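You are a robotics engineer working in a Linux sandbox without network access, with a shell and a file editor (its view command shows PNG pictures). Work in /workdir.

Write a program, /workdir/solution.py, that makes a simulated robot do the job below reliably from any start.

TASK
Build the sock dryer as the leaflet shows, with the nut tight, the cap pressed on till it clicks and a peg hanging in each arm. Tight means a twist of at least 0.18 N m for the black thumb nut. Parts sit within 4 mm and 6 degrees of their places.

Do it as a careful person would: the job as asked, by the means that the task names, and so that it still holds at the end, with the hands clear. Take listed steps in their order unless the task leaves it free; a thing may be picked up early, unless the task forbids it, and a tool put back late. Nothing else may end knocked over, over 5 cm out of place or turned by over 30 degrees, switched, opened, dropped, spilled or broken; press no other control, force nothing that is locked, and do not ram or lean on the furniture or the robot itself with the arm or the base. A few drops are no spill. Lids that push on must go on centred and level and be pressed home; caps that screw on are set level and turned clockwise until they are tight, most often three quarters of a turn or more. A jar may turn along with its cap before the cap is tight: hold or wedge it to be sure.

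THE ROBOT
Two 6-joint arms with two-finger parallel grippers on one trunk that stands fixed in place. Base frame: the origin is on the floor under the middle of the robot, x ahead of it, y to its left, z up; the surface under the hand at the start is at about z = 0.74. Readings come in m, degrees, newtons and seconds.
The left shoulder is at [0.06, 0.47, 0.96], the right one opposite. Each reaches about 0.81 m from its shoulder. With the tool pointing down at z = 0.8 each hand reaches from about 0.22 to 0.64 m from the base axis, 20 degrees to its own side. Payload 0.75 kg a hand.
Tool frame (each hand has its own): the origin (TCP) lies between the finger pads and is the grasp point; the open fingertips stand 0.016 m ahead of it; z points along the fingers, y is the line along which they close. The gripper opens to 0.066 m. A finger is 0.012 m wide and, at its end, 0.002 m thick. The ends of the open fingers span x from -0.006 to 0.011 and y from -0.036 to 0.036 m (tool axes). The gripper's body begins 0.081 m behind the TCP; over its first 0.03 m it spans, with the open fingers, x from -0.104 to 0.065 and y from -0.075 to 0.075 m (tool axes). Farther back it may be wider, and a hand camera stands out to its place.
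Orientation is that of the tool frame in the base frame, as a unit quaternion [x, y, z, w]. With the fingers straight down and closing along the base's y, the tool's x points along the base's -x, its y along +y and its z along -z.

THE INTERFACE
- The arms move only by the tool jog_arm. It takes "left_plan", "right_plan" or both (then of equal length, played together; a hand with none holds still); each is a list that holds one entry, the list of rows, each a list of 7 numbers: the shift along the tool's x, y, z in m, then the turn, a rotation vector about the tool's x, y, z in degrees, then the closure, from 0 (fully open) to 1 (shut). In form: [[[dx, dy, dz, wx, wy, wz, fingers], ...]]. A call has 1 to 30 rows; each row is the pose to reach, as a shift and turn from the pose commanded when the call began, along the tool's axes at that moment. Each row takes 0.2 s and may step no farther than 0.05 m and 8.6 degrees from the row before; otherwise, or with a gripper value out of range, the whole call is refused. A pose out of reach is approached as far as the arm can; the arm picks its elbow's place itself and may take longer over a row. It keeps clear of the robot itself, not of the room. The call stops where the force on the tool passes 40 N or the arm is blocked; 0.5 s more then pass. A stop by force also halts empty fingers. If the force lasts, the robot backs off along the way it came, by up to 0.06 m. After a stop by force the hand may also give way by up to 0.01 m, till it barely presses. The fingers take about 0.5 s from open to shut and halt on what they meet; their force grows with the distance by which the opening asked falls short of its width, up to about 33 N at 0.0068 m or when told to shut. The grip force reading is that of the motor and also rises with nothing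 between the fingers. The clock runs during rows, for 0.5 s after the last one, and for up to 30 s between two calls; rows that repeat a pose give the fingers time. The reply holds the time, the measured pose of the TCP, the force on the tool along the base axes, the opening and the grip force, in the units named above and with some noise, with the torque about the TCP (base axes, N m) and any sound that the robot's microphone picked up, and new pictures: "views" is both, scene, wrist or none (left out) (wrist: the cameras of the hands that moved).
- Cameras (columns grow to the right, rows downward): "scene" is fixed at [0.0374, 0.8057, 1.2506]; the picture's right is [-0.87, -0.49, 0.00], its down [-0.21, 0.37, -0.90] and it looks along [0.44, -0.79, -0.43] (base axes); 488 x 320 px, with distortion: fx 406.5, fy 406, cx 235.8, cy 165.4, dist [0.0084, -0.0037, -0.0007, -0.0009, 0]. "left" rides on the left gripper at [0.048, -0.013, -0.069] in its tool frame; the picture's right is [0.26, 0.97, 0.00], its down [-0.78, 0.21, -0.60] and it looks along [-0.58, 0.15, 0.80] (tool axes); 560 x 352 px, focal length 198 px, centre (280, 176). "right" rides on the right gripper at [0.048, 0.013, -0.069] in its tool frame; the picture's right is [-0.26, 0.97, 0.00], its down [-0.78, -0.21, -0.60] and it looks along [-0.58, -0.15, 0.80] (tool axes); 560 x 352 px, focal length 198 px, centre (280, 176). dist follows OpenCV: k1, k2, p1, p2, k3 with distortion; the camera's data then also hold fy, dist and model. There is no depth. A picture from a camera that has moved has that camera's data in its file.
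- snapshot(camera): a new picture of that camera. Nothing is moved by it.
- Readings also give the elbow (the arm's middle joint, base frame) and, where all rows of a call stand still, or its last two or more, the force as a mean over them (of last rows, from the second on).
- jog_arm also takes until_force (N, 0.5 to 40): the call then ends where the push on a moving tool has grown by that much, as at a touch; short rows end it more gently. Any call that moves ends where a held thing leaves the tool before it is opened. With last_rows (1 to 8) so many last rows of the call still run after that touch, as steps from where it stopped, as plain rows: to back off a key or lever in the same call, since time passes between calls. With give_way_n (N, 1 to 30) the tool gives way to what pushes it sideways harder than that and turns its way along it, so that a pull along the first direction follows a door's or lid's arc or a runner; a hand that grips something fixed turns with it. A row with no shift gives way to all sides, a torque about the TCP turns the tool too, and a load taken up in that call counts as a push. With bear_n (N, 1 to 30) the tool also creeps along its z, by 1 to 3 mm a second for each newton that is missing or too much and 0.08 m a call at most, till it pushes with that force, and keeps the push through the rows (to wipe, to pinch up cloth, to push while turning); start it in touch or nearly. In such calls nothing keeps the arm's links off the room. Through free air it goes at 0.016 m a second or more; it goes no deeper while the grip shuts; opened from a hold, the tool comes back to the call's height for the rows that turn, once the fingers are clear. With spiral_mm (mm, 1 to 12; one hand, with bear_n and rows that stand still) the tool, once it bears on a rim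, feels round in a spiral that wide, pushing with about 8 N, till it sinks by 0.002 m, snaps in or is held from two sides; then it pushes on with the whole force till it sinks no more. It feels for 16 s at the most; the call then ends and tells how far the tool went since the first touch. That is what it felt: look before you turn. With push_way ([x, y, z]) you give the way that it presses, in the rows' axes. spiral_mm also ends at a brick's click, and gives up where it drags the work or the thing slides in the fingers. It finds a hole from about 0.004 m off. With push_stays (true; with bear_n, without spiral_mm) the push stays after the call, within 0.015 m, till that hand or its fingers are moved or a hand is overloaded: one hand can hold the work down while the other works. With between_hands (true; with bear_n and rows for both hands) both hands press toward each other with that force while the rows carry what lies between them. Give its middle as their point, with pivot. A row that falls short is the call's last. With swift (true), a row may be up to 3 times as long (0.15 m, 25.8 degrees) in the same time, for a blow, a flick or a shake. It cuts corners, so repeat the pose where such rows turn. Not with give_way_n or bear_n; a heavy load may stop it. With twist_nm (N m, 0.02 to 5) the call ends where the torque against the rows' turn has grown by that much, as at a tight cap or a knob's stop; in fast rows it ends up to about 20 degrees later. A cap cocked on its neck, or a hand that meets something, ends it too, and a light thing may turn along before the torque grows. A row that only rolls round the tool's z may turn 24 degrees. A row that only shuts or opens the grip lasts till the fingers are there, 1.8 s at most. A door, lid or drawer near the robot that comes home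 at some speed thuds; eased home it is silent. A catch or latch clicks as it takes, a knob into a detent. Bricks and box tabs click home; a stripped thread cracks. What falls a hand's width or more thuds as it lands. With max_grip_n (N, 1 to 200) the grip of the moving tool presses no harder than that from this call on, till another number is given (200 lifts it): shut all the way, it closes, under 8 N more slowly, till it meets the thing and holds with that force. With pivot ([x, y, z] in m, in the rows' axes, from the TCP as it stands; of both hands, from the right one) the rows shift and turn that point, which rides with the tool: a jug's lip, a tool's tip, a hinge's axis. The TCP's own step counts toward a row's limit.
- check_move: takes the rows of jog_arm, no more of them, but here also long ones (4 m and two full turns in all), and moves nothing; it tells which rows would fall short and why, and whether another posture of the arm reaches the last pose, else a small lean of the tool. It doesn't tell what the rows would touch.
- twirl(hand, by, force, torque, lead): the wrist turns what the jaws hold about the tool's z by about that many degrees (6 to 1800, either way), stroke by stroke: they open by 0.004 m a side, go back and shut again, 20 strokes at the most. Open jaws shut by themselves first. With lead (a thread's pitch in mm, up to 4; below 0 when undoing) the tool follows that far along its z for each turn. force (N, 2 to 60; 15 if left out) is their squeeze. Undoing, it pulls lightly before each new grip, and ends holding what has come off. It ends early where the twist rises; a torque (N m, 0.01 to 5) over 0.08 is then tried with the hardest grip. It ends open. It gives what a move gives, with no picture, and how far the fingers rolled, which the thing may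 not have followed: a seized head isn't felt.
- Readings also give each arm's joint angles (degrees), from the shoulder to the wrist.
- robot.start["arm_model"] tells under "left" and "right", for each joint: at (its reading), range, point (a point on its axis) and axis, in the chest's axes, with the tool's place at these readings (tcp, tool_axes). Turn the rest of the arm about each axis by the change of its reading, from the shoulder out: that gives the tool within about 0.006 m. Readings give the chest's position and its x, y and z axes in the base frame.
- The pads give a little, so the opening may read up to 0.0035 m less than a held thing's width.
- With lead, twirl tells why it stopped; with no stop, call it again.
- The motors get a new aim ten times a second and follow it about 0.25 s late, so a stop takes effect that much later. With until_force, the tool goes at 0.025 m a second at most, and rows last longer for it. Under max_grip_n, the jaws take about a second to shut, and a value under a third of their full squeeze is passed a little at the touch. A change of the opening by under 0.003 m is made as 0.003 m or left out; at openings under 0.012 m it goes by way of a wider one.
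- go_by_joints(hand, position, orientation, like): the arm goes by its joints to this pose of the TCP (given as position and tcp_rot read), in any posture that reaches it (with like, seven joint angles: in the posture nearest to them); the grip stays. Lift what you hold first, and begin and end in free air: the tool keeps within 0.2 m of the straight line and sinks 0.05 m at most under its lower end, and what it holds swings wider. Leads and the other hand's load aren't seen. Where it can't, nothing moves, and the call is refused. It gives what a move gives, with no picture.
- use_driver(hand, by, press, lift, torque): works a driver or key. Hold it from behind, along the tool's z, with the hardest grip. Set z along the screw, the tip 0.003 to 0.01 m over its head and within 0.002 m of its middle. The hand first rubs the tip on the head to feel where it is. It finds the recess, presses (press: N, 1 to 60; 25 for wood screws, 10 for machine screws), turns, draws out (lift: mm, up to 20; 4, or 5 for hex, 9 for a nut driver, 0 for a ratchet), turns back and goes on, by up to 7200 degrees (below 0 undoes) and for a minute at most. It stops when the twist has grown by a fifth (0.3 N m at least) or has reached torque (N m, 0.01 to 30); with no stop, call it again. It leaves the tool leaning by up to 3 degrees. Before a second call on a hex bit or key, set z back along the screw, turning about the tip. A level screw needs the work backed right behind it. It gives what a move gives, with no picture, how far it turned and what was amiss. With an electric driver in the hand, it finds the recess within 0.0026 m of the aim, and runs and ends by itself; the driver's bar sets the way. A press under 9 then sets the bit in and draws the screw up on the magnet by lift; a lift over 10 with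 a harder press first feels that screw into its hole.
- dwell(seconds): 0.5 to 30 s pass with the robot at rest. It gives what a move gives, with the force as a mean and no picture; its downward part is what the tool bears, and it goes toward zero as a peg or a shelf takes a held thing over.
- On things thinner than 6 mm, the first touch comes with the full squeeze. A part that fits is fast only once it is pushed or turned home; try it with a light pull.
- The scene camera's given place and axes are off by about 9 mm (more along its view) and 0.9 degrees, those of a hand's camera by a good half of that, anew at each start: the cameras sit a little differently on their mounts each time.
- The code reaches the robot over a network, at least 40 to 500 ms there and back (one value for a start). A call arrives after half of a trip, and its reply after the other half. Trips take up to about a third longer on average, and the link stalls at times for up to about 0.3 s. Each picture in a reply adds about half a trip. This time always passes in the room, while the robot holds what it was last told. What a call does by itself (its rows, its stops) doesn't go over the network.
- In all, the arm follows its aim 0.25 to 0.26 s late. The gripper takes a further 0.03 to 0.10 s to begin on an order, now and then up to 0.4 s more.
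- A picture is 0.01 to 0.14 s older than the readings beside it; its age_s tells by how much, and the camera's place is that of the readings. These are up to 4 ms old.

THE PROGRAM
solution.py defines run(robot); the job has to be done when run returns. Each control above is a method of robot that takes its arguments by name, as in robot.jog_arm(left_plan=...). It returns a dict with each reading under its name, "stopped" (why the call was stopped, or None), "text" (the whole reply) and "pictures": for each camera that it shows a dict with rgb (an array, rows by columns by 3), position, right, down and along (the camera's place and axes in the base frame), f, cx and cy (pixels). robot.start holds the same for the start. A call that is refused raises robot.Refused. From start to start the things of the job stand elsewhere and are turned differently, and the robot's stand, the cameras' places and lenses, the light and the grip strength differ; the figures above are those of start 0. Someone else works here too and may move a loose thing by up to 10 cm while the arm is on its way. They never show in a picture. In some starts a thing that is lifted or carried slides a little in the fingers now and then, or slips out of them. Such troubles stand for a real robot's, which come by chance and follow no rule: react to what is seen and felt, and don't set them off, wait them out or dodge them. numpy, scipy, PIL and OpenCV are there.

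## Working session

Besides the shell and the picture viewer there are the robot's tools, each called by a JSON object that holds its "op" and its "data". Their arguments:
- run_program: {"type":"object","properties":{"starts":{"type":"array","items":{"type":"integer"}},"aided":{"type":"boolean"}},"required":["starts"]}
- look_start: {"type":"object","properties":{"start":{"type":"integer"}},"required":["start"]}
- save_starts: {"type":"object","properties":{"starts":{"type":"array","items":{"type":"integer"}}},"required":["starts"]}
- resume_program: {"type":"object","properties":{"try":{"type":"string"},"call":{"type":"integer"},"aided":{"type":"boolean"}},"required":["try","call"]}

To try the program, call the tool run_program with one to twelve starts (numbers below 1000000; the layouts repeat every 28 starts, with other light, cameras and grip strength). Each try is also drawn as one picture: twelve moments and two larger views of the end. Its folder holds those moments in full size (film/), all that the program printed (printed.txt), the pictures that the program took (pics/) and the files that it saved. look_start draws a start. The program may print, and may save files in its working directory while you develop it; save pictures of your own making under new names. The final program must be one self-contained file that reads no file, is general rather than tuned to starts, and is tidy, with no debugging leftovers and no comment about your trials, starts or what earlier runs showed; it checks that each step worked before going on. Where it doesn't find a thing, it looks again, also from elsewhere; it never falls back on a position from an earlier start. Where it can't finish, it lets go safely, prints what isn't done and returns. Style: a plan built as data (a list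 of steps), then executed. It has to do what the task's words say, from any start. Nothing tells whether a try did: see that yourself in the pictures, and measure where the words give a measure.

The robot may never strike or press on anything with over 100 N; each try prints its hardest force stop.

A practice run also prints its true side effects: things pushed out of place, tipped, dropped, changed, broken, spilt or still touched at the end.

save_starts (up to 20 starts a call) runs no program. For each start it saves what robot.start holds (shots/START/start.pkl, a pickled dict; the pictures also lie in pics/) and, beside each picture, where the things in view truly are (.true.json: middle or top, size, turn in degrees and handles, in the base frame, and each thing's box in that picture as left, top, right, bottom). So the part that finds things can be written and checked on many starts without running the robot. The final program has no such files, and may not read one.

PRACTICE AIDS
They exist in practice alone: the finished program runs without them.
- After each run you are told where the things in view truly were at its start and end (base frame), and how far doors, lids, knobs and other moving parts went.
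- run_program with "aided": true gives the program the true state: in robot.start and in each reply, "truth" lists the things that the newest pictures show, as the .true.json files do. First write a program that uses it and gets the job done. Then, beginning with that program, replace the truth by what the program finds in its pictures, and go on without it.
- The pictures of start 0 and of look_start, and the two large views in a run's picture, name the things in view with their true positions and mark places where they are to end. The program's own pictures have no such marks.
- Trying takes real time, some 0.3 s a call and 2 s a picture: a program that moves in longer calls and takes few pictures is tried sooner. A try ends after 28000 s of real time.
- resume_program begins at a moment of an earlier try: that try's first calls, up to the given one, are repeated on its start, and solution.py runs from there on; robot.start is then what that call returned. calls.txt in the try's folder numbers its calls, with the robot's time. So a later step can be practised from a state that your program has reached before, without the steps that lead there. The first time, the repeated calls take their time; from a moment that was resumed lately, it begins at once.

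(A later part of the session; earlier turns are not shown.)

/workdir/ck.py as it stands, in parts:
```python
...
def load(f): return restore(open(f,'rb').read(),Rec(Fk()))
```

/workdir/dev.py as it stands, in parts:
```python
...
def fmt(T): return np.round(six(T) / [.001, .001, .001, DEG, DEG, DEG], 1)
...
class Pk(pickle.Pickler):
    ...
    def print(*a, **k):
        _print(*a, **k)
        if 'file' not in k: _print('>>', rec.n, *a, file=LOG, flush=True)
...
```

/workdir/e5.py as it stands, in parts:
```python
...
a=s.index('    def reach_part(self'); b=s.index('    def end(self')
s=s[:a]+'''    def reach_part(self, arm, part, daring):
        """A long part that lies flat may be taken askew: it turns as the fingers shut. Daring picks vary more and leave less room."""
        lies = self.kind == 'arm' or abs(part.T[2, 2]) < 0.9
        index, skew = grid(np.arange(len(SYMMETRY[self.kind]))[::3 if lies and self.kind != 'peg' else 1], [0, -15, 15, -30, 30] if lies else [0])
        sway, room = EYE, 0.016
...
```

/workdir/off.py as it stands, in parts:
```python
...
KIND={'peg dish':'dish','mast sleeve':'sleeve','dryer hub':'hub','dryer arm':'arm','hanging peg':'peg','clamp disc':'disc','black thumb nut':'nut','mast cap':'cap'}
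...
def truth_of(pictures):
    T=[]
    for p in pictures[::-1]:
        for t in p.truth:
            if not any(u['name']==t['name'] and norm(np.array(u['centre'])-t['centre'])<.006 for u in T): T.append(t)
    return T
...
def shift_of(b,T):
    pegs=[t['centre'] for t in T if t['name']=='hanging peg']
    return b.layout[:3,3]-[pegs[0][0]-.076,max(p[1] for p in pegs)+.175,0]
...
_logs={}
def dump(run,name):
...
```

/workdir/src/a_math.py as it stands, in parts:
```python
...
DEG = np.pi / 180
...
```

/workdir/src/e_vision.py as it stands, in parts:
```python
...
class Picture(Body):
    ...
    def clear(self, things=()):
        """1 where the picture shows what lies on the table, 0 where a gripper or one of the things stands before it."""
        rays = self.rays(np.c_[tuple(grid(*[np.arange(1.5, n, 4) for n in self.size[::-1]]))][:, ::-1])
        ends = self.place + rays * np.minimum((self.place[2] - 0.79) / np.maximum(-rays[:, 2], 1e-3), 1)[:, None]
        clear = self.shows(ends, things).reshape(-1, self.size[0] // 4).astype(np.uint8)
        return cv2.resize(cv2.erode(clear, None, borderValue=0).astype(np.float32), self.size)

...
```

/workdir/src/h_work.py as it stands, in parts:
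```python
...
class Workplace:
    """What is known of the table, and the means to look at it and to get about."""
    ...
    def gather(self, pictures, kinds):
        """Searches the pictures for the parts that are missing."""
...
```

```bash
cd /workdir; cat src/i_build.py
```

```text
# ---------------------------------------------------------------- handling parts

HOVER = 0.015
TIGHT, NUT_SEAT, NUT_GRIP = 0.24, 0.9495, 0.0035


def nose(kind):
    """The point of a part that enters first."""
    return np.array([TENON * (kind == 'arm'), 0, SHAPES[kind].corners[:, 2].min()])


def offset(part, goal):
    """Where a part's nose is from that of a goal pose, and by how much the part leans."""
    return (part.T - goal.T)[:3] @ [*nose(part.kind), 1], np.arccos(min(abs(part.T[:3, 2] @ goal.T[:3, 2]), 1))


def tool_over(arm, goal, height):
    """The tool pose that holds the part at a height over its goal."""
    return at(z=height) @ goal.T @ inv(arm.held.local)


class Builder(Workplace):
    """Picks parts up, passes them on and puts them in their seats."""

    def lose(self, part, reason):
        self.loose = [thing for thing in self.loose if thing is not part]
        self.placed = {name: thing for name, thing in self.placed.items() if thing is not part}
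        self.vanished = part.ride(None)
        raise Setback(f'the {part.kind} {reason}')

    def close_in(self, arm, part, aim, grasp, width, gap):
        """Moves in on a part and grips it. Tells whether it is held."""
        arm.way_out = arm.T
        arm.fingers(gap)
        arm.settle(backed(aim, 0.025), 0.002, 2)
        arm.settle(aim, 0.0012, 4)
        return arm.take(part, aim, grasp, width)

    def pick(self, part, arm, q, aim, grasp, width, gap):
        self.park(arm.other)
        self.travel_near(arm, q, backed(arm.tool(q)))
        self.open_up(arm)
        expected = part.T
        self.sight(self.snap(arm), part, resting_play(part))
        if part.rating < 0.55:
            self.lose(part, 'is not where it was')
        if not near(expected, part.T, 0.012, 12):
            return
        if not self.close_in(arm, part, part.T @ aim, grasp, width, gap):
            self.lose(part, 'is not between the fingers')
        self.loose.remove(part)
        arm.way_out = at(z=PICK_LIFT) @ arm.T
        arm.glide(arm.way_out)

    def inspect(self, holder):
        """Measures with both cameras how the part sits in the hand. Tells whether it was seen well."""
        self.sight(self.snap(holder, holder.other), holder.held, gripped_play(holder))
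        return holder.held.rating > 0.6

    def hand_over(self, giver, grasp, width):
        taker, part = giver.other, giver.held
        offer, take = meeting(self.space(), giver, grasp, width) or (None, None)
        self.park(taker)
        self.travel(giver, offer)
        self.travel_near(taker, take, taker.tool(take) @ at(z=-0.05))
        self.open_up(taker)
        expected = part.local
        if not self.inspect(giver):
            self.set_down(giver)
        if not near(expected, part.local, 0.006, 10):
            return
        if not self.close_in(taker, part, part.T @ grasp, grasp, width, opening(width)):
            raise Setback(f'the {taker.side} hand missed the {part.kind}')
        giver.held, taker.way_out, giver.way_out = None, None, giver.T @ at(z=-0.05)
        giver.fingers(opening(giver.grip))
        giver.glide(giver.way_out)
        self.open_up(giver)
        self.inspect(taker)

    def set_down(self, arm):
        """Lays the held part on the board, to be found and picked up afresh."""
        self.park(arm.other)
        q = spare_place(self.space(arm), arm)
        self.travel(arm, None if q is None else arm.line(q, [at(z=0.05) @ arm.tool(q)])[-1])
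        arm.way_out = arm.T
        arm.follow(arm.line(arm.q, [arm.tool(q)]))
        self.lose(arm.release(opening(arm.grip)), 'needs a new grip')

    def fetch(self, step, seat):
        """Gets a part into a hand that can put it in its seat. Gives that arm, its posture there and the part's pose."""
        for _ in range(8):
            chooser = Chooser(self.space(), self.arms, step.kind, seat.T, step.depth + HOVER)
            arm = next((arm for arm in self.arms if arm.held), None)
            if not arm:
                parts = [part for part in self.loose if part.kind == step.kind]
                pick = chooser.from_table(self.space(), parts) or chooser.from_table(self.space(), parts, daring=True) \
                    or chooser.from_table(self.space(brushed=set(self.things()) - set(parts)), parts, daring=True)
                if not pick:
                    self.loose = [part for part in self.loose if part.kind != step.kind]
                    raise Setback(f'no {step.kind} can be taken')
                self.pick(*pick)
            elif not (move := chooser.from_hand(arm)):
                self.set_down(arm)
            elif move[0]:
                self.hand_over(arm, *move[1])
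            else:
                return arm, *move[1]
        raise Setback(f'the {step.kind} does not come to hand')

    def line_up(self, arm, q, goal, depth, afresh):
        """Holds the part just over the mouth of its seat, with the other hand watching."""
        mouth, watcher, expected = (at(z=depth + 0.004) @ goal.T @ [*nose(arm.held.kind), 1])[:3], arm.other, arm.held.local
        sweep = [arm.points(p, OPEN) for p in arm.line(q, [backed(arm.tool(q)), arm.tool(q), at(z=depth) @ arm.tool(q)], 0.04)]
        cameras, misses = [(arm.T @ arm.mount)[:3, 3]], 0
        for _ in range(6):
            if afresh:
                self.view(watcher, mouth, 0.11, 25, cameras, sweep)
                cameras.append((watcher.T @ watcher.mount)[:3, 3])
            afresh = not self.inspect(arm)
            misses += afresh
            if misses == 3:
                arm.glide(arm.way_out)
                self.set_down(arm)
            if not afresh:
                if not near(expected, arm.held.local, 0.006, 8):
                    raise Setback(f'the {arm.held.kind} has shifted in the hand')
                shift, lean = offset(arm.held, goal)
                arm.settle(tool_over(arm, goal, depth + 0.004), 0.0006, 4)
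                if norm((shift - [0, 0, depth + 0.004]) * [1, 1, 0.5]) < 0.002 and lean < 3 * DEG:
                    break

    def rub(self, arm, goal, aside):
        """Sweeps the part's nose over the mouth under a light push, the way that the arm is soft, on lines to either side."""
        middle = tool_over(arm, goal, offset(arm.held, goal)[0][2] - 0.005)
        outward = unit((goal.place - arm.shoulder[:3, 3]) * [1, 1, 0])
        point = (middle @ arm.held.local @ [*nose(arm.held.kind), 1])[:3]
        arm.glide(*[at(*out * aside * outward + across * 0.006 * np.cross(outward, [0, 0, 1])) @ about(point, turn(2, 40 * aside * out * across)) @ middle
                    for out, across in ((1, 0), (1, 1), (1, -1), (-1, -1), (-1, 1), (-1, 0))], step=0.003)

    def lower(self, arm, goal, depth, stop):
        """Lowers the part to a height over its goal; where it catches, feels round for the way in. Tells whether it got there."""
        part, stalls, height = arm.held, 0, offset(arm.held, goal)[0][2]
        while height > stop + (0.003 if stalls else 0.001) and stalls < 5:
            if stalls > 1:
                self.rub(arm, goal, 0.0008 * stalls - 0.0012)
            else:
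                guided = goal.place[2] + height + nose(part.kind)[2] < HEXAGON_TOP - 0.008 and depth - height > 0.008
                arm.glide(tool_over(arm, goal, max(height - (0.015 if guided else 0.007 if stalls else 0.005), stop - 0.003)), step=0.004)
            shift, _ = offset(part, goal)
            sank, height = shift[2] < height - 0.001, shift[2]
            if stalls > 1 and sank:
                part.local = inv(arm.T) @ at(*-shift[:2]) @ part.T
            stalls = 0 if sank else stalls + 1
        self.relax(arm)
        return stalls < 5

    def relax(self, arm):
        arm.push([arm.T], PAD, [np.zeros(3)])

    def press(self, arm):
        """Pushes the held part down, harder and harder, till it clicks."""
        tool, point = arm.T, carry(arm.held.local, nose(arm.held.kind)[None])[0]
        for force in (7, 10, 13, 16, 19, 22):
            if arm.heard_click() or not arm.push([tool] * 3, point, [(0, 0, -force)] * 3):
                break
        self.relax(arm)
        if not arm.heard_click():
            raise Setback(f'the {arm.held.kind} does not click')

    def accept(self, step, part, goal):
        """Counts a part as placed if it was seen in its seat, and heard to click where it has to."""
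        shift, lean = offset(part, goal)
        if self.arms[0].heard_click() if step.snap else part.rating > 0.5 and norm(shift) < 0.0035 and lean < 10 * DEG:
            part.ride(goal.base)
            part.home = goal.local
            if step.kind != 'peg':
                part.local = part.home = step.seat
            self.placed[step.name] = part
        return step.name in self.placed

    def look_at_seat(self, step, seat):
        """Looks for a part that has left the hand in its seat, or caught above it."""
        pictures = []
        for arm in self.arms:
            self.park(arm.other)
            if self.view(arm, seat.place + [0, 0, step.depth / 2], 0.14 + step.depth / 3, 40):
                pictures += self.snap(arm)
        heights, yaws = grid(np.arange(0, step.depth + 0.004, 0.005), [0, 45, 90, 135] if step.kind == 'peg' else [0])
        part = Thing(step.kind, seat.local, seat.base)
        self.sight(pictures, part, 2 * seated_play(part), at(z=heights) @ seat.local @ turn(2, yaws * DEG))
        if not self.accept(step, part, seat) and part.rating > 0.7:
            self.loose.append(part.ride(None))

    def install(self, step):
        """Puts a part in its seat."""
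        seat = Body(step.seat, self.placed.get(step.base, self.stand))
        if self.vanished and norm((self.vanished.place - seat.place)[:2]) < 0.04:
            self.look_at_seat(step, seat)
        if self.missing(step.kind):
            self.look_for(step.kind)
        self.vanished = None
        if step.name in self.placed:
            return
        arm, q, goal = self.fetch(step, seat)
        stop = goal[2, 3] - seat.place[2]
        goal = Body(at(z=-stop) @ goal).ride(seat.base)
        self.park(arm.other)
        self.travel_near(arm, q, tool_over(arm, goal, step.depth + HOVER))
        arm.way_out, arm.sounds, arm.other.sounds = arm.T, '', ''
        for attempt in range(4):
            self.line_up(arm, q, goal, step.depth, afresh=attempt % 2 == 0)
            down = self.lower(arm, goal, step.depth, stop + step.snap)
            if step.snap and arm.heard_click() or down and (not self.inspect(arm) or offset(arm.held, goal)[0][2] < stop + step.snap + 0.004):
                break
            arm.glide(at(z=step.depth + 0.005 - offset(arm.held, goal)[0][2]) @ arm.T)
        else:
            raise Setback(f'the {step.kind} does not go in')
        if step.snap:
            self.press(arm)
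        arm.way_out = backed(arm.T)
        part = arm.release(opening(arm.grip, RELEASE_ROOM))
        arm.glide(arm.way_out)
        self.open_up(arm)
        part.base, part.local = goal.base, goal.local
        self.sight(self.snap(arm, arm.other), part, 2 * seated_play(part))
        if not self.accept(step, part, goal):
            self.lose(part, 'is not seen in its seat')

    def brace(self, arm, q):
        """Holds the stand down with the shut fingers."""
        if q is None:
            raise Setback(f'the {arm.side} hand cannot hold the stand')
        self.travel_near(arm, q, backed(arm.tool(q)))
        self.open_up(arm)
        on_stand = inv(self.stand.T) @ arm.tool(q)
        self.sight(self.snap(arm))
        arm.way_out = arm.T
        arm.fingers(0.001)
        arm.settle(self.stand.T @ on_stand, 0.0015)
        for sink in (0.004, 0.008):
            arm.glide(at(z=-sink) @ self.stand.T @ on_stand)
        arm.push([arm.T] * 3, PAD + [0, 0, 0.005], [(0, 0, -16)] * 3)

    def wind(self, arm, nut, path, twists):
        """Turns the gripped nut along a swing, in smaller steps once it resists, and notes the twists. Tells whether it is tight."""
        done, rise = 0, 0
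        while done < len(path) - 1:
            last = min(done + (1 if rise > 0.08 else 5), len(path) - 1)
            arm.go(path[last:done:-3][::-1])
            twists.append(arm.twist(nut.place))
            done, idle = last, np.clip(np.median(twists), 0.03, 0.12)
            rise = twists[-1] - idle
            DEBUG(self, arm, done, rise)
            if rise > TIGHT or len(twists) > 12 and min(twists[-12:]) - idle > TIGHT - 0.04:
                arm.call('dwell', seconds=0.5)
                if arm.twist(nut.place) > TIGHT - 0.01:
                    return True
        return False

    def tighten(self, step):
        """Turns the nut down in swings of the hand, while the other hand holds the stand."""
        nut, space, choices = self.placed[step.base], self.space(), []
        for arm in self.arms:
            cost, swing = swings(space, arm, (*nut.place[:2], NUT_SEAT + NUT_GRIP))
            if swing:
                other_cost, q = bracing(space.plus(*[arm.points(q, OPEN) for q in swing[0][::2]]), arm.other, self.stand.T)
                choices.append((cost + other_cost, arm, swing, q))
        if not choices:
            raise Setback('no hand can swing round the nut')
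        cost, arm, (path, headings, tilt, roll), q = min(choices, key=lambda choice: choice[0])
        self.park(arm)
        self.brace(arm.other, q)
        self.travel_near(arm, path[0], backed(arm.tool(path[0])))
        arm.way_out, twists = arm.T, []
        for stroke in range(int(10 * 360 / np.ptp(headings))):
            if stroke % 2 == 0:
                self.open_up(arm)
                self.sight(self.snap(arm), nut, spread(nut, at(*nut.place), (0.3, 0.3, 1.5), (0.5, 0.5, 1)))
                arm.fingers(0.044)
            path = arm.trace(tool_at(at(*nut.place) @ at(z=NUT_GRIP), np.arange(headings[0], headings[-1] - 1, -2.5), tilt, roll), path[0])
            if path is None:
                raise Setback('the hand cannot swing round the nut')
            arm.go(path[:np.argmin(norm(path - arm.q)) + 1:3][::-1])
            arm.fingers(0.02)
            tight = self.wind(arm, nut, path, twists)
            self.relax(arm)
            arm.fingers(0.044)
            if tight:
                break
        arm.way_out = backed(arm.T)
        self.recover()
        if not tight:
            raise Setback('the nut does not get tight')
        nut.local = nut.home = at(z=NUT_SEAT)

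    def recover(self):
        """Gets both hands out of any tight place, the empty ones first."""
        for arm in sorted(self.arms, key=lambda arm: bool(arm.held)):
            self.vanished, arm.lost = arm.lost or self.vanished, None
            way_out, arm.way_out = arm.way_out, None
            if not arm.held and arm.closure == 1:
                arm.fingers(arm.width + 0.012)
            if arm.held:
                arm.held.base = arm
            if way_out is not None:
                arm.glide(way_out)
                self.open_up(arm)
```

```bash
cd /workdir; cat ck.py off.py t38.py t44.py; ls runs | tail -20; ls runs/028_start19 | head -50
```

```text
import glob,sys
for f in sorted(glob.glob('src/[a-k]_*.py')): exec(compile(open(f).read(),f,'exec'))
exec(open('dev.py').read())
class Fk:
    start=None; Refused=KeyError
def load(f): return restore(open(f,'rb').read(),Rec(Fk()))
from ck import *
KIND={'peg dish':'dish','mast sleeve':'sleeve','dryer hub':'hub','dryer arm':'arm','hanging peg':'peg','clamp disc':'disc','black thumb nut':'nut','mast cap':'cap'}
def logged(run):
    run=glob.glob(f'runs/{run}')[0]
    log,Fk.start=pickle.load(open(run+'/log.pkl','rb'))
    return run,log
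def pictures_of(b,log,lo,hi):
    out=[]
    for n,name,kw,r in log:
        if n>hi: break
        if 'left_position' in r and n>=lo-3:
            for a in b.arms: a.read(r)
        if n>=lo:
            for c,p in r.get('pictures',{}).items():
                q=Picture(b.arms[c=='right'],{**p,'rgb':cv2.imdecode(p['rgb'],1)}); q.n=n; q.truth=r.get('truth',[]); out.append(q)
    return out
def truth_of(pictures):
    T=[]
    for p in pictures[::-1]:
        for t in p.truth:
            if not any(u['name']==t['name'] and norm(np.array(u['centre'])-t['centre'])<.006 for u in T): T.append(t)
    return T
def surveyed(run):
    run,log=logged(run); b=Builder(Rec(Fk())); n=pickle_n(run,'00'); P=pictures_of(b,log,1,n)
    first=P[:-14]
    b.layout=find_board(first); align(first,b.layout,40)
    b.board,b.stand=Thing('board',b.layout),Thing('mast',b.layout)
    b.loose=[Thing('peg', b.layout @ at(0.0755, -0.175 - 0.047 * k, 0.789) @ turn(2, np.pi / 2)) for k in range(6)]
    align(P,b.layout,7)
    return b,P
def pickle_n(run,k): return load(f'{run}/ck_{k}.pkl').robot.n
def shift_of(b,T):
    pegs=[t['centre'] for t in T if t['name']=='hanging peg']
    return b.layout[:3,3]-[pegs[0][0]-.076,max(p[1] for p in pegs)+.175,0]
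def sheet(ims,cols,out='v/a.png'):
    ims=list(ims)+[0*ims[0]]*(-len(ims)%cols); cv2.imwrite(out,np.vstack([np.hstack(ims[i:i+cols]) for i in range(0,len(ims),cols)]))
def crop(p,thing,things=(),half=70,sc=3):
    im=overlay(p,[thing],thing,sc); u=np.clip(p.project(thing.place[None])[0][0],half,p.size-half).astype(int)*sc
    return im[u[1]-half*sc:u[1]+half*sc,u[0]-half*sc:u[0]+half*sc]
_logs={}
def dump(run,name):
    if run not in _logs: _logs.clear(); _logs[run]=logged(run)
    d,log=_logs[run]; u=pickle.Unpickler(open(f'{d}/{name}.pkl','rb')); rec=Rec(Fk())
    u.persistent_load=lambda i: rec if i[0]=='robot' else SHAPES[i[1]] if i[0]=='shape' else globals()[i[1]]
    x,rec.n=u.load(); b=x[0]
    for a in b.arms: a.__dict__.setdefault('whim', np.zeros((2, 6))); a.__dict__.setdefault('anchored', True)
    keep=[(a.q,a.width) for a in b.arms]; P=[]
    for n in x[-1]:
        p=pictures_of(b,log,*[n if name[0]=='s' else n[0]]*2)[0]; P.append(p)
        if name[0]=='g': p.fingers; p.local=n[1]
    for a,k in zip(b.arms,keep): a.q,a.width=k
    return (b,P,*x[1:-1])
from off import *
import json
G=sys.modules['ck'].__dict__
Fk.start=pickle.load(open('shots/0/start.pkl','rb'))
def truth(s):
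    T=[]
    for f in glob.glob(f'shots/{s}/pics/*.true.json'):
        for t in json.load(open(f))['things']:
            if t['name'] in KIND and not any(u['name']==t['name'] and norm(np.array(u['centre'])-t['centre'])<.006 for u in T): T.append(t)
    return T
def world(s,flip=1):
    T=truth(s); pegs=[t['centre'] for t in T if t['name']=='hanging peg']
    b=Builder(Rec(Fk())); b.layout=at(pegs[0][0]-.076,max(p[1] for p in pegs)+.175); b.board,b.stand=Thing('board',b.layout),Thing('mast',b.layout)
    for a in b.arms: a.q=b.posture(a,*HOME)
    b.loose=[Thing('peg', b.layout @ at(0.0755, -0.175 - 0.047 * k, 0.789) @ turn(2, np.pi / 2)) for k in range(6)]
    for t in T:
        k,tl=KIND[t['name']],t['tilt']
        if k=='peg': continue
        R=EYE if tl<3 else turn(1,tl*DEG) if tl<30 else turn(0,np.pi) if tl>150 else turn(1,-5*DEG*(k=='arm'))@turn(0,flip*90*DEG)
        th=Thing(k,at(*t['centre'])@turn(2,t['yaw']*DEG)@R)
        if k=='arm' and 30<tl<150 and t['size'][2]>0: pass
        b.loose.append(th)
    for k,(x,y) in dict(disc=(.0,-.25),nut=(-.08,-.22),cap=(-.02,-.14)).items():
        if b.missing(k): b.loose.append(Thing(k,b.layout@at(x,y,BOARD-SHAPES[k].corners[:,2].min())))
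    return b
if __name__=='__main__':
  G['say']=lambda *a:None
  oc=G['cheapest']; last=[0]
  def ch(bounds,price,patience=10**6):
    r=oc(bounds,price,patience)
    if np.ndim(bounds)==3: last[0]=r[0]
    return r
  G['cheapest']=ch
  kinds=sys.argv[2].split(',')
  for s in eval(sys.argv[1]):
    b=world(s); out=[]; t=time.time()
    for step in PLAN[1:]:
        if step.action is Builder.tighten: continue
        seat=Body(step.seat,b.placed.get(step.base,b.stand)); parts=[p for p in b.loose if p.kind==step.kind]
        if step.kind in kinds:
            p=Chooser(b.space(),b.arms,step.kind,seat.T,step.depth+HOVER).from_table(parts)
            out.append(f'{step.name[:2]}{step.name[-1]} '+(f'{p.arm.side[0]}{last[0]:.0f}'+(f'/sk{apart(p.aim,p.grasp)[1]/DEG:.0f}' if apart(p.aim,p.grasp)[1]>.01 else '')+('R' if p.width==.0264 else '') if p else f'NONE{[np.round(x.place,3) for x in parts]}'))
            if p: parts=[p.part]
        if parts: b.loose.remove(parts[0])
        b.placed[step.name]=Thing(step.kind,step.seat if step.kind!='nut' else at(z=NUT_SEAT),seat.base)
    print(s,f'{time.time()-t:.0f}s',' '.join(out),flush=True)
from off import *
for run in ('028_start7','028_start27','028_start11','028_start0','028_start13','028_start19'):
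    d,log=logged(run)
    for n,name,kw,r in log:
        k=[k for k in r if 'out of reach' in k]
        if k and 'body' in r[k[0]]:
            s='right' if 'right' in k[0] else 'left'; q=np.delete(r[s+'_joint angles'],2)*DEG*np.array([1,1,1,1,1,1] if s=='right' else [-1,1,1,-1,1,-1])
            u,f,t=links(q,at(.06,-.47 if s=='right' else .47,.96))
            print(run,n,s,np.round(q/DEG),'tcp',t[:3,3],'wrist',carry(f,np.array([[.3,0,0]]))[0],'x',t[:3,0], r[k[0]][-40:])
    del log
026_start0
026_start17
026_start4
027_start13
027_start17
027_start22
027_start26
028_start0
028_start11
028_start13
028_start17
028_start19
028_start20
028_start22
028_start23
028_start26
028_start27
028_start4
028_start7
029_start7
calls.txt
ck_00.pkl
ck_01.pkl
ck_02.pkl
ck_03.pkl
ck_04.pkl
ck_05.pkl
film
film.png
g0083.pkl
log.pkl
o0087.jpg
o0100.jpg
o0107.jpg
o0143.jpg
o0149.jpg
o0154.jpg
o0167.jpg
o0173.jpg
o0212.jpg
o0218.jpg
o0224.jpg
o0235.jpg
o0241.jpg
o0268.jpg
o0274.jpg
o0279.jpg
o0293.jpg
o0304.jpg
o0310.jpg
o0317.jpg
o0324.jpg
o0366.jpg
o0371.jpg
o0377.jpg
o0389.jpg
o0395.jpg
o0414.jpg
o0419.jpg
o0439.jpg
o0457.jpg
o0464.jpg
o0487.jpg
o0494.jpg
o0512.jpg
o0519.jpg
o0536.jpg
o0552.jpg
o0573.jpg
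o0580.jpg
```

```bash
cd /workdir; export OMP_NUM_THREADS=1 OPENBLAS_NUM_THREADS=1; ls runs/028_start19/g* runs/028_start11/g* runs/028_start4/g* ; grep -v "wind\|   sight\|   take" runs/028_start19/trace.txt | head -70
cat > t45.py <<'E'
from off import *
import resource,tracemalloc
run,name=sys.argv[1:3]
b,P,kinds=dump(run,name)
T=truth_of(P)
import off; off._logs.clear()
b.robot.log=[]
tracemalloc.start()
t=time.time()
n=len(b.loose)
Workplace.gather(b,P,kinds) if 0 else None
import os; os.makedirs('/tmp/w',exist_ok=True); os.chdir('/tmp/w')
b.gather(P,kinds)
print(time.time()-t,'s peak MB',tracemalloc.get_traced_memory()[1]/1e6, 'pictures',len(P))
sh=shift_of(b,T) if any(t['name']=='hanging peg' for t in T) else 0
for t in b.loose[n:]: print(t.kind,round(t.rating,2),np.round(t.place,3),round(t.T[2,2],2))
for t in T:
    if KIND.get(t['name']) in kinds: print(t['name'],t['centre'],t['tilt'])
E
python3 t45.py 028_start19 g0083
```

```text
runs/028_start11/g0082.pkl
runs/028_start11/g1362.pkl
runs/028_start11/g1389.pkl
runs/028_start11/g1413.pkl
runs/028_start11/g1486.pkl
runs/028_start11/g1530.pkl
runs/028_start11/g1565.pkl
runs/028_start11/g1609.pkl
runs/028_start11/g1644.pkl
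runs/028_start11/g1688.pkl
runs/028_start11/g1723.pkl
runs/028_start11/g1767.pkl
runs/028_start11/g1802.pkl
runs/028_start11/g1846.pkl
runs/028_start11/g1881.pkl
runs/028_start11/g1926.pkl
runs/028_start11/g1961.pkl
runs/028_start11/g2005.pkl
runs/028_start11/g2040.pkl
runs/028_start11/g2084.pkl
runs/028_start11/g2119.pkl
runs/028_start11/g2134.pkl
runs/028_start11/g2149.pkl
runs/028_start11/g2164.pkl
runs/028_start11/g2208.pkl
runs/028_start11/g2243.pkl
runs/028_start11/g2287.pkl
runs/028_start11/g2322.pkl
runs/028_start11/g2366.pkl
runs/028_start11/g2402.pkl
runs/028_start11/g2446.pkl
runs/028_start11/g2481.pkl
runs/028_start11/g2525.pkl
runs/028_start11/g2561.pkl
runs/028_start11/g2605.pkl
runs/028_start11/g2641.pkl
runs/028_start11/g2685.pkl
runs/028_start11/g2721.pkl
runs/028_start11/g2765.pkl
runs/028_start11/g2800.pkl
runs/028_start11/g2845.pkl
runs/028_start11/g2881.pkl
runs/028_start11/g2926.pkl
runs/028_start11/g2961.pkl
runs/028_start11/g3005.pkl
runs/028_start11/g3042.pkl
runs/028_start11/g3087.pkl
runs/028_start11/g3123.pkl
runs/028_start11/g3168.pkl
runs/028_start11/g3203.pkl
runs/028_start11/g3248.pkl
runs/028_start11/g3284.pkl
runs/028_start11/g3328.pkl
runs/028_start11/g3365.pkl
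runs/028_start11/g3409.pkl
runs/028_start11/g3446.pkl
runs/028_start11/g3490.pkl
runs/028_start11/g3525.pkl
runs/028_start11/g3569.pkl
runs/028_start11/g3605.pkl
runs/028_start11/g3649.pkl
runs/028_start11/g3685.pkl
runs/028_start11/g3729.pkl
runs/028_start11/g3764.pkl
runs/028_start11/g3808.pkl
runs/028_start11/g3844.pkl
runs/028_start11/g3888.pkl
runs/028_start11/g3924.pkl
runs/028_start11/g3968.pkl
runs/028_start11/g4005.pkl
runs/028_start11/g4049.pkl
runs/028_start11/g4085.pkl
runs/028_start11/g4129.pkl
runs/028_start11/g4165.pkl
runs/028_start11/g4209.pkl
runs/028_start11/g4245.pkl
runs/028_start11/g4261.pkl
runs/028_start11/g4304.pkl
runs/028_start11/g4340.pkl
runs/028_start11/g4384.pkl
runs/028_start11/g4454.pkl
runs/028_start11/g4489.pkl
runs/028_start11/g4533.pkl
runs/028_start11/g4568.pkl
runs/028_start11/g4612.pkl
runs/028_start11/g4648.pkl
runs/028_start11/g4692.pkl
runs/028_start11/g4762.pkl
runs/028_start11/g4798.pkl
runs/028_start11/g4842.pkl
runs/028_start11/g4877.pkl
runs/028_start11/g4921.pkl
runs/028_start11/g4956.pkl
runs/028_start11/g5002.pkl
runs/028_start11/g5037.pkl
runs/028_start19/g0083.pkl
runs/028_start4/g0082.pkl
runs/028_start4/g0290.pkl
runs/028_start4/g0323.pkl
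runs/028_start4/g0366.pkl
runs/028_start4/g0410.pkl
runs/028_start4/g0454.pkl
runs/028_start4/g0478.pkl
runs/028_start4/g0521.pkl
runs/028_start4/g0556.pkl
runs/028_start4/g0600.pkl
runs/028_start4/g0635.pkl
runs/028_start4/g0679.pkl
runs/028_start4/g0716.pkl
runs/028_start4/g0760.pkl
runs/028_start4/g0795.pkl
   gather 83 24 dish:0.91 hub:0.83 disc:0.90 arm:0.92 arm:0.89 arm:0.89 arm:0.84 arm:0.93 arm:0.74 sleeve:0.93 sleeve:0.92 nut:0.87 cap:0.76 missing []
   gather 83 24 missing []
CK 00 call 83 t 168 22:43:24
   pick 2.4s left {} skew 0 w 0.0254 0.041 part [0.364 0.333 0.77 ] pad [-0.     0.     0.008] z [-0.23  0.73 -0.64] q [-39.  46.  90.  25.  89.  20.]
   from_hand 0.1s left (0, (array([-59.,  57.,  62.,  57.,  27., 104.]), np.float64(0.79)))
   lower 140 True [  1.   -0.9 209.3] [ 0.2 -1.2  0.7]
   accept True [ 1.  -1.   0.4] 0.2 0.93
CK 01 call 149 t 311 22:45:04
   pick 0.8s left {} skew 0 w 0.026 0.042 part [0.314 0.17  0.771] pad [ 0. -0. -0.] z [ 0.32  0.69 -0.65] q [-67.  50.  83.  34.  86.  31.]
   from_hand 0.0s left (0, (array([-59.,  53.,  62.,  51.,  29., 110.]), np.float64(0.832)))
   lower 209 True [ -0.   -0.1 164.1] [ 0.6 -0.9 -0. ]
   accept True [ 0.5 -1.1  0. ] 0.4 0.91
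CK 02 call 218 t 427 22:46:44
   pick 0.3s right {} skew 0 w 0.026 0.042 part [0.365 0.105 0.77 ] pad [-0.  0. -0.] z [ 0.22  0.45 -0.87] q [61. 56. 59.  1. 35. -6.]
   from_hand 0.0s right (0, (array([43., 31., 84., -2., 35.,  1.]), np.float64(0.874)))
   lower 265 True [ -0.3   0.3 122.6] [1.5 1.3 0.2]
   accept True [-0.2 -0.1  0.2] 0.5 0.82
CK 03 call 274 t 526 22:47:54
   pick 58.4s right {} skew 0 w 0.058 0.066 part [ 0.431 -0.244  0.761] pad [-0.  0. -0.] z [ 0.27 -0.58 -0.77] q [ 48.  46.  88. -40.  69. -48.]
   from_hand 1.4s right (np.int64(1), (array([0., 0., 0.]), np.float64(0.058)))
   from_hand 0.0s left (0, (array([-58.,  48.,  56.,  35.,  35., -50.]), np.float64(0.907)))
>> 310 hub: the hub has shifted in the hand
   from_hand 0.0s left (0, (array([-45.,  49.,  53., -41.,  41.,  56.]), np.float64(0.907)))
   rub 332 0.4 [ 0.3 -1.1 79.9] [ 0.1 -0.  76.7]
   rub 351 0.4 [ 0.6 -1.9 32.4] [-0.4 -1.  29.3]
   rub 354 0.4 [ 0.2 -0.3 29.2] [ 0.3 -0.5 30.1]
   rub 356 1.2 [ 0.3 -0.5 30.1] [-0.2  0.3 23.1]
   lower 363 True [ 0.4  0.3 80.2] [ 0.4 -0.4  1.3]
   accept True [ 0.1 -0.   1.1] 0.4 0.59
CK 04 call 371 t 752 22:52:00
   pick 0.4s left {} skew 0 w 0.0129 0.029 part [0.629 0.277 0.749] pad [-0.005 -0.     0.01 ] z [ 0.1  -0.16 -0.98] q [ -15.   65.   41.   -8.   67. -119.]
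   from_hand 0.0s left (0, (array([ -36.,   56.,   65.,   57.,  -48., -138.]), np.float64(0.916)))
   rub 404 0.4 [ 0.8 -0.1 18.5] [ 0.9 -0.4 18.3]
   rub 406 1.2 [ 0.9 -0.4 18.3] [-1.4 -0.9 18. ]
   rub 409 2.0 [-1.4 -0.9 18. ] [-2.6 -0.2 18.2]
   lower 410 False [ 0.7  0.3 23.9] [-2.3 -0.1 18.6]
   rub 428 0.4 [ 1.4  0.  18.9] [ 0.4 -0.4 18.8]
   rub 430 1.2 [ 0.4 -0.4 18.8] [-1.1  0.3 18.6]
   rub 433 2.0 [-1.1  0.3 18.6] [-1.7 -0.2 18.7]
   lower 434 False [-0.1 -0.2 22.9] [-1.4 -0.2 18.9]
   rub 447 0.4 [ 2.   0.4 18.5] [ 1.6  0.6 18.6]
   rub 449 1.2 [ 1.6  0.6 18.6] [ 0.3  0.6 18.5]
   rub 452 2.0 [ 0.3  0.6 18.5] [-1.5  0.8 18.6]
   lower 453 False [-1.3  0.3 20. ] [-1.5  0.8 18.8]
   rub 473 0.4 [ 1.7  0.4 18.7] [ 1.4  0.7 18.8]
   rub 475 1.2 [ 1.4  0.7 18.8] [-1.2 -0.1 18.7]
   rub 478 2.0 [-1.2 -0.1 18.7] [-1.8  0.8 18.8]
   lower 479 False [-0.5 -0.2 23.9] [-1.9  0.9 19.3]
>> 480 arm 1: the arm does not go in
   from_hand 0.0s left (0, (array([ -35.,   55.,   65.,   62.,  -49., -142.]), np.float64(0.916)))
   rub 502 0.4 [ 1.   0.  17.9] [ 0.9  0.5 17.9]
   rub 504 1.2 [ 0.9  0.5 17.9] [-0.6 -0.1 18. ]
   rub 507 2.0 [-0.6 -0.1 18. ] [-2.1 -0.4 17.8]
   lower 508 False [-0.6 -0.8 23.2] [-2.2 -0.7 17.9]
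   rub 525 0.4 [ 1.5 -0.1 18.2] [ 2.3  1.2 18.1]
   rub 527 1.2 [ 2.3  1.2 18.1] [-0.7 -0.5 18.2]
   rub 530 2.0 [-0.7 -0.5 18.2] [-1.6 -0.5 18.3]
   lower 531 False [ 0.2  0.3 22. ] [-1.6 -0.5 18.4]
   rub 542 0.4 [ 0.3 -0.1 18.3] [ 0.4  0.3 18.4]
   rub 544 1.2 [ 0.4  0.3 18.4] [-0.7 -0.5 18.3]
   rub 547 2.0 [-0.7 -0.5 18.3] [-2.3 -0.4 18.4]
   lower 548 False [ 0.1  0.1 21.1] [-2.1 -0.4 18.6]
   rub 559 0.4 [ 0.8 -0.2 18.4] [ 0.8  0.9 18.5]
   rub 561 1.2 [ 0.8  0.9 18.5] [-1.2  0.1 18.3]
   rub 564 2.0 [-1.2  0.1 18.3] [-2.8  0.4 18.5]
   lower 565 False [ 0.4 -0.3 22.1] [-3.   0.4 18.8]
>> 566 arm 1: the arm does not go in
   from_hand 0.0s left (0, (array([ -35.,   54.,   67.,   59.,  -48., -140.]), np.float64(0.916)))
   rub 589 0.4 [ 1.  -0.  18.4] [-1.5 -0.6 18.6]
   rub 591 1.2 [-1.5 -0.6 18.6] [-2.1  0.7 18.6]
   gather 83 24 missing []
0.4218158721923828 s peak MB 32.302772 pictures 24
peg dish [0.37, 0.333, 0.77] 0
mast sleeve [0.32, 0.17, 0.77] 0
mast sleeve [0.371, 0.105, 0.77] 0
dryer hub [0.437, -0.244, 0.761] 0
dryer arm [0.517, 0.397, 0.756] 180
hanging peg [0.561, -0.255, 0.789] 0
dryer arm [0.534, 0.279, 0.768] 0
hanging peg [0.561, -0.302, 0.789] 0
dryer arm [0.534, 0.233, 0.768] 0
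hanging peg [0.561, -0.349, 0.789] 0
dryer arm [0.534, 0.187, 0.768] 0
hanging peg [0.561, -0.396, 0.789] 0
dryer arm [0.635, 0.277, 0.749] 90
hanging peg [0.561, -0.443, 0.789] 0
dryer arm [0.656, 0.156, 0.749] 90
hanging peg [0.561, -0.49, 0.789] 0
clamp disc [0.501, -0.373, 0.753] 0
```

```bash
cd /workdir; export OMP_NUM_THREADS=1 OPENBLAS_NUM_THREADS=1
cat > t45.py <<'E'
from off import *
import resource,tracemalloc
run,name=sys.argv[1:3]
b,P,kinds=dump(run,name)
if len(sys.argv)>3:
    kinds=sys.argv[3].split(','); b.loose=[t for t in b.loose if t.kind not in kinds]
T=truth_of(P)
import off; off._logs.clear()
b.robot.log=[]
tracemalloc.start()
t=time.time()
n=len(b.loose)
import os; os.makedirs('/tmp/w',exist_ok=True); os.chdir('/tmp/w')
b.gather(P,kinds)
print(time.time()-t,'s peak MB',tracemalloc.get_traced_memory()[1]/1e6, 'pictures',len(P))
for t in b.loose[n:]: print(t.kind,round(t.rating,2),np.round(t.place,3),round(t.T[2,2],2))
for t in T:
    if KIND.get(t['name']) in kinds: print(t['name'],t['centre'],t['tilt'])
E
python3 t45.py 028_start19 g0083 hub,nut,arm,dish & python3 t45.py 028_start11 g1530; wait
```

```text
   gather 1530 18 peg:0.83@[ 0.591 -0.356  0.789] up 1.0 peg:0.80@[ 0.595 -0.403  0.789] up 1.0 peg:0.79@[ 0.586 -0.31   0.79 ] up 1.0 missing ['peg']
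7.5576677322387695 s peak MB 111.214381 pictures 18
peg 0.83 [ 0.591 -0.356  0.789] 1.0
peg 0.8 [ 0.595 -0.403  0.789] 1.0
peg 0.79 [ 0.586 -0.31   0.79 ] 1.0
hanging peg [0.561, -0.305, 0.789] 0
hanging peg [0.561, -0.352, 0.789] 0
hanging peg [0.561, -0.399, 0.789] 0
hanging peg [0.657, -0.321, 0.749] 82
hanging peg [0.576, -0.2, 0.915] 0
hanging peg [0.586, -0.088, 0.915] 0
   gather 83 24 hub:0.97 nut:0.91 arm:0.93 arm:0.91 arm:0.90 arm:0.86 arm:0.79 arm:0.91 dish:0.92 missing []
30.383508920669556 s peak MB 197.142082 pictures 24
hub 0.97 [ 0.431 -0.244  0.762] 1.0
nut 0.91 [ 0.316 -0.305  0.757] 1.0
arm 0.93 [0.529 0.187 0.768] 1.0
arm 0.91 [0.529 0.279 0.768] 1.0
arm 0.9 [0.529 0.233 0.768] 1.0
arm 0.86 [0.649 0.156 0.749] 0.05
arm 0.79 [0.629 0.277 0.75 ] 0.03
arm 0.91 [0.511 0.396 0.757] -1.0
dish 0.92 [0.364 0.333 0.77 ] 1.0
peg dish [0.37, 0.333, 0.77] 0
dryer hub [0.437, -0.244, 0.761] 0
dryer arm [0.517, 0.397, 0.756] 180
dryer arm [0.534, 0.279, 0.768] 0
dryer arm [0.534, 0.233, 0.768] 0
dryer arm [0.534, 0.187, 0.768] 0
dryer arm [0.635, 0.277, 0.749] 90
dryer arm [0.656, 0.156, 0.749] 90
```

```bash
cd /workdir; export OMP_NUM_THREADS=1 OPENBLAS_NUM_THREADS=1
cat > t46.py <<'E'
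from off import *
for d in sorted(glob.glob('runs/028_*')):
    f=sorted(glob.glob(d+'/ck_*.pkl'))
    if not f: continue
    b=load(f[-1])
    print(d[-7:],f[-1][-6:-4],fmt(b.layout)[[0,1,5]],*[np.round(a.errors[:7]/[.001,.001,.001,DEG,DEG,DEG,DEG],1) for a in b.arms])
E
python3 t46.py
```

```text
_start0 20 [480. -80.   0.] [-7.  -3.2  0.5  0.1  0.3 -1.2 -0. ] [-11.    0.5   1.5  -0.1  -0.3   0.3   0. ]
start11 20 [ 500. -140.    4.] [-31.4 -43.8  -0.1   0.    0.5   3.5   0.1] [ 41.2 -45.2   1.    0.4   0.2   2.    0. ]
start13 12 [540.  20.   0.] [ 2.   0.7  0.4 -0.1  0.   0.2  0. ] [ 1.2 -0.1  2.5 -0.1 -0.1  0.1  0. ]
start19 05 [480. -80.   0.] [-7.2  0.2  1.3  0.  -0.  -0.1 -0. ] [-5.1 -0.5  1.1  0.1  0.2 -0.1 -0. ]
start20 17 [ 500. -160.    0.] [ 13.3 -34.9   0.1   0.3   0.   -1.6  -0. ] [  9.6 -31.2   0.6   0.1   1.   -0.7  -0. ]
start27 20 [500.  -0.  -4.] [45.5  8.9  1.1 -0.1 -0.1 -3.9 -0.1] [-27.5  11.4   1.5   0.    0.4  -4.6  -0.1]
_start4 03 [480. -80.  -4.] [31.1 28.9  1.  -0.  -0.3 -3.8 -0.1] [-41.9  32.3   0.6  -0.1  -0.1  -4.   -0.1]
_start7 20 [440.  20.   0.] [ 7.2  2.1  1.3 -0.2  0.2  0.6  0. ] [ 3.1 -0.4  1.5 -0.  -0.   0.   0. ]
```

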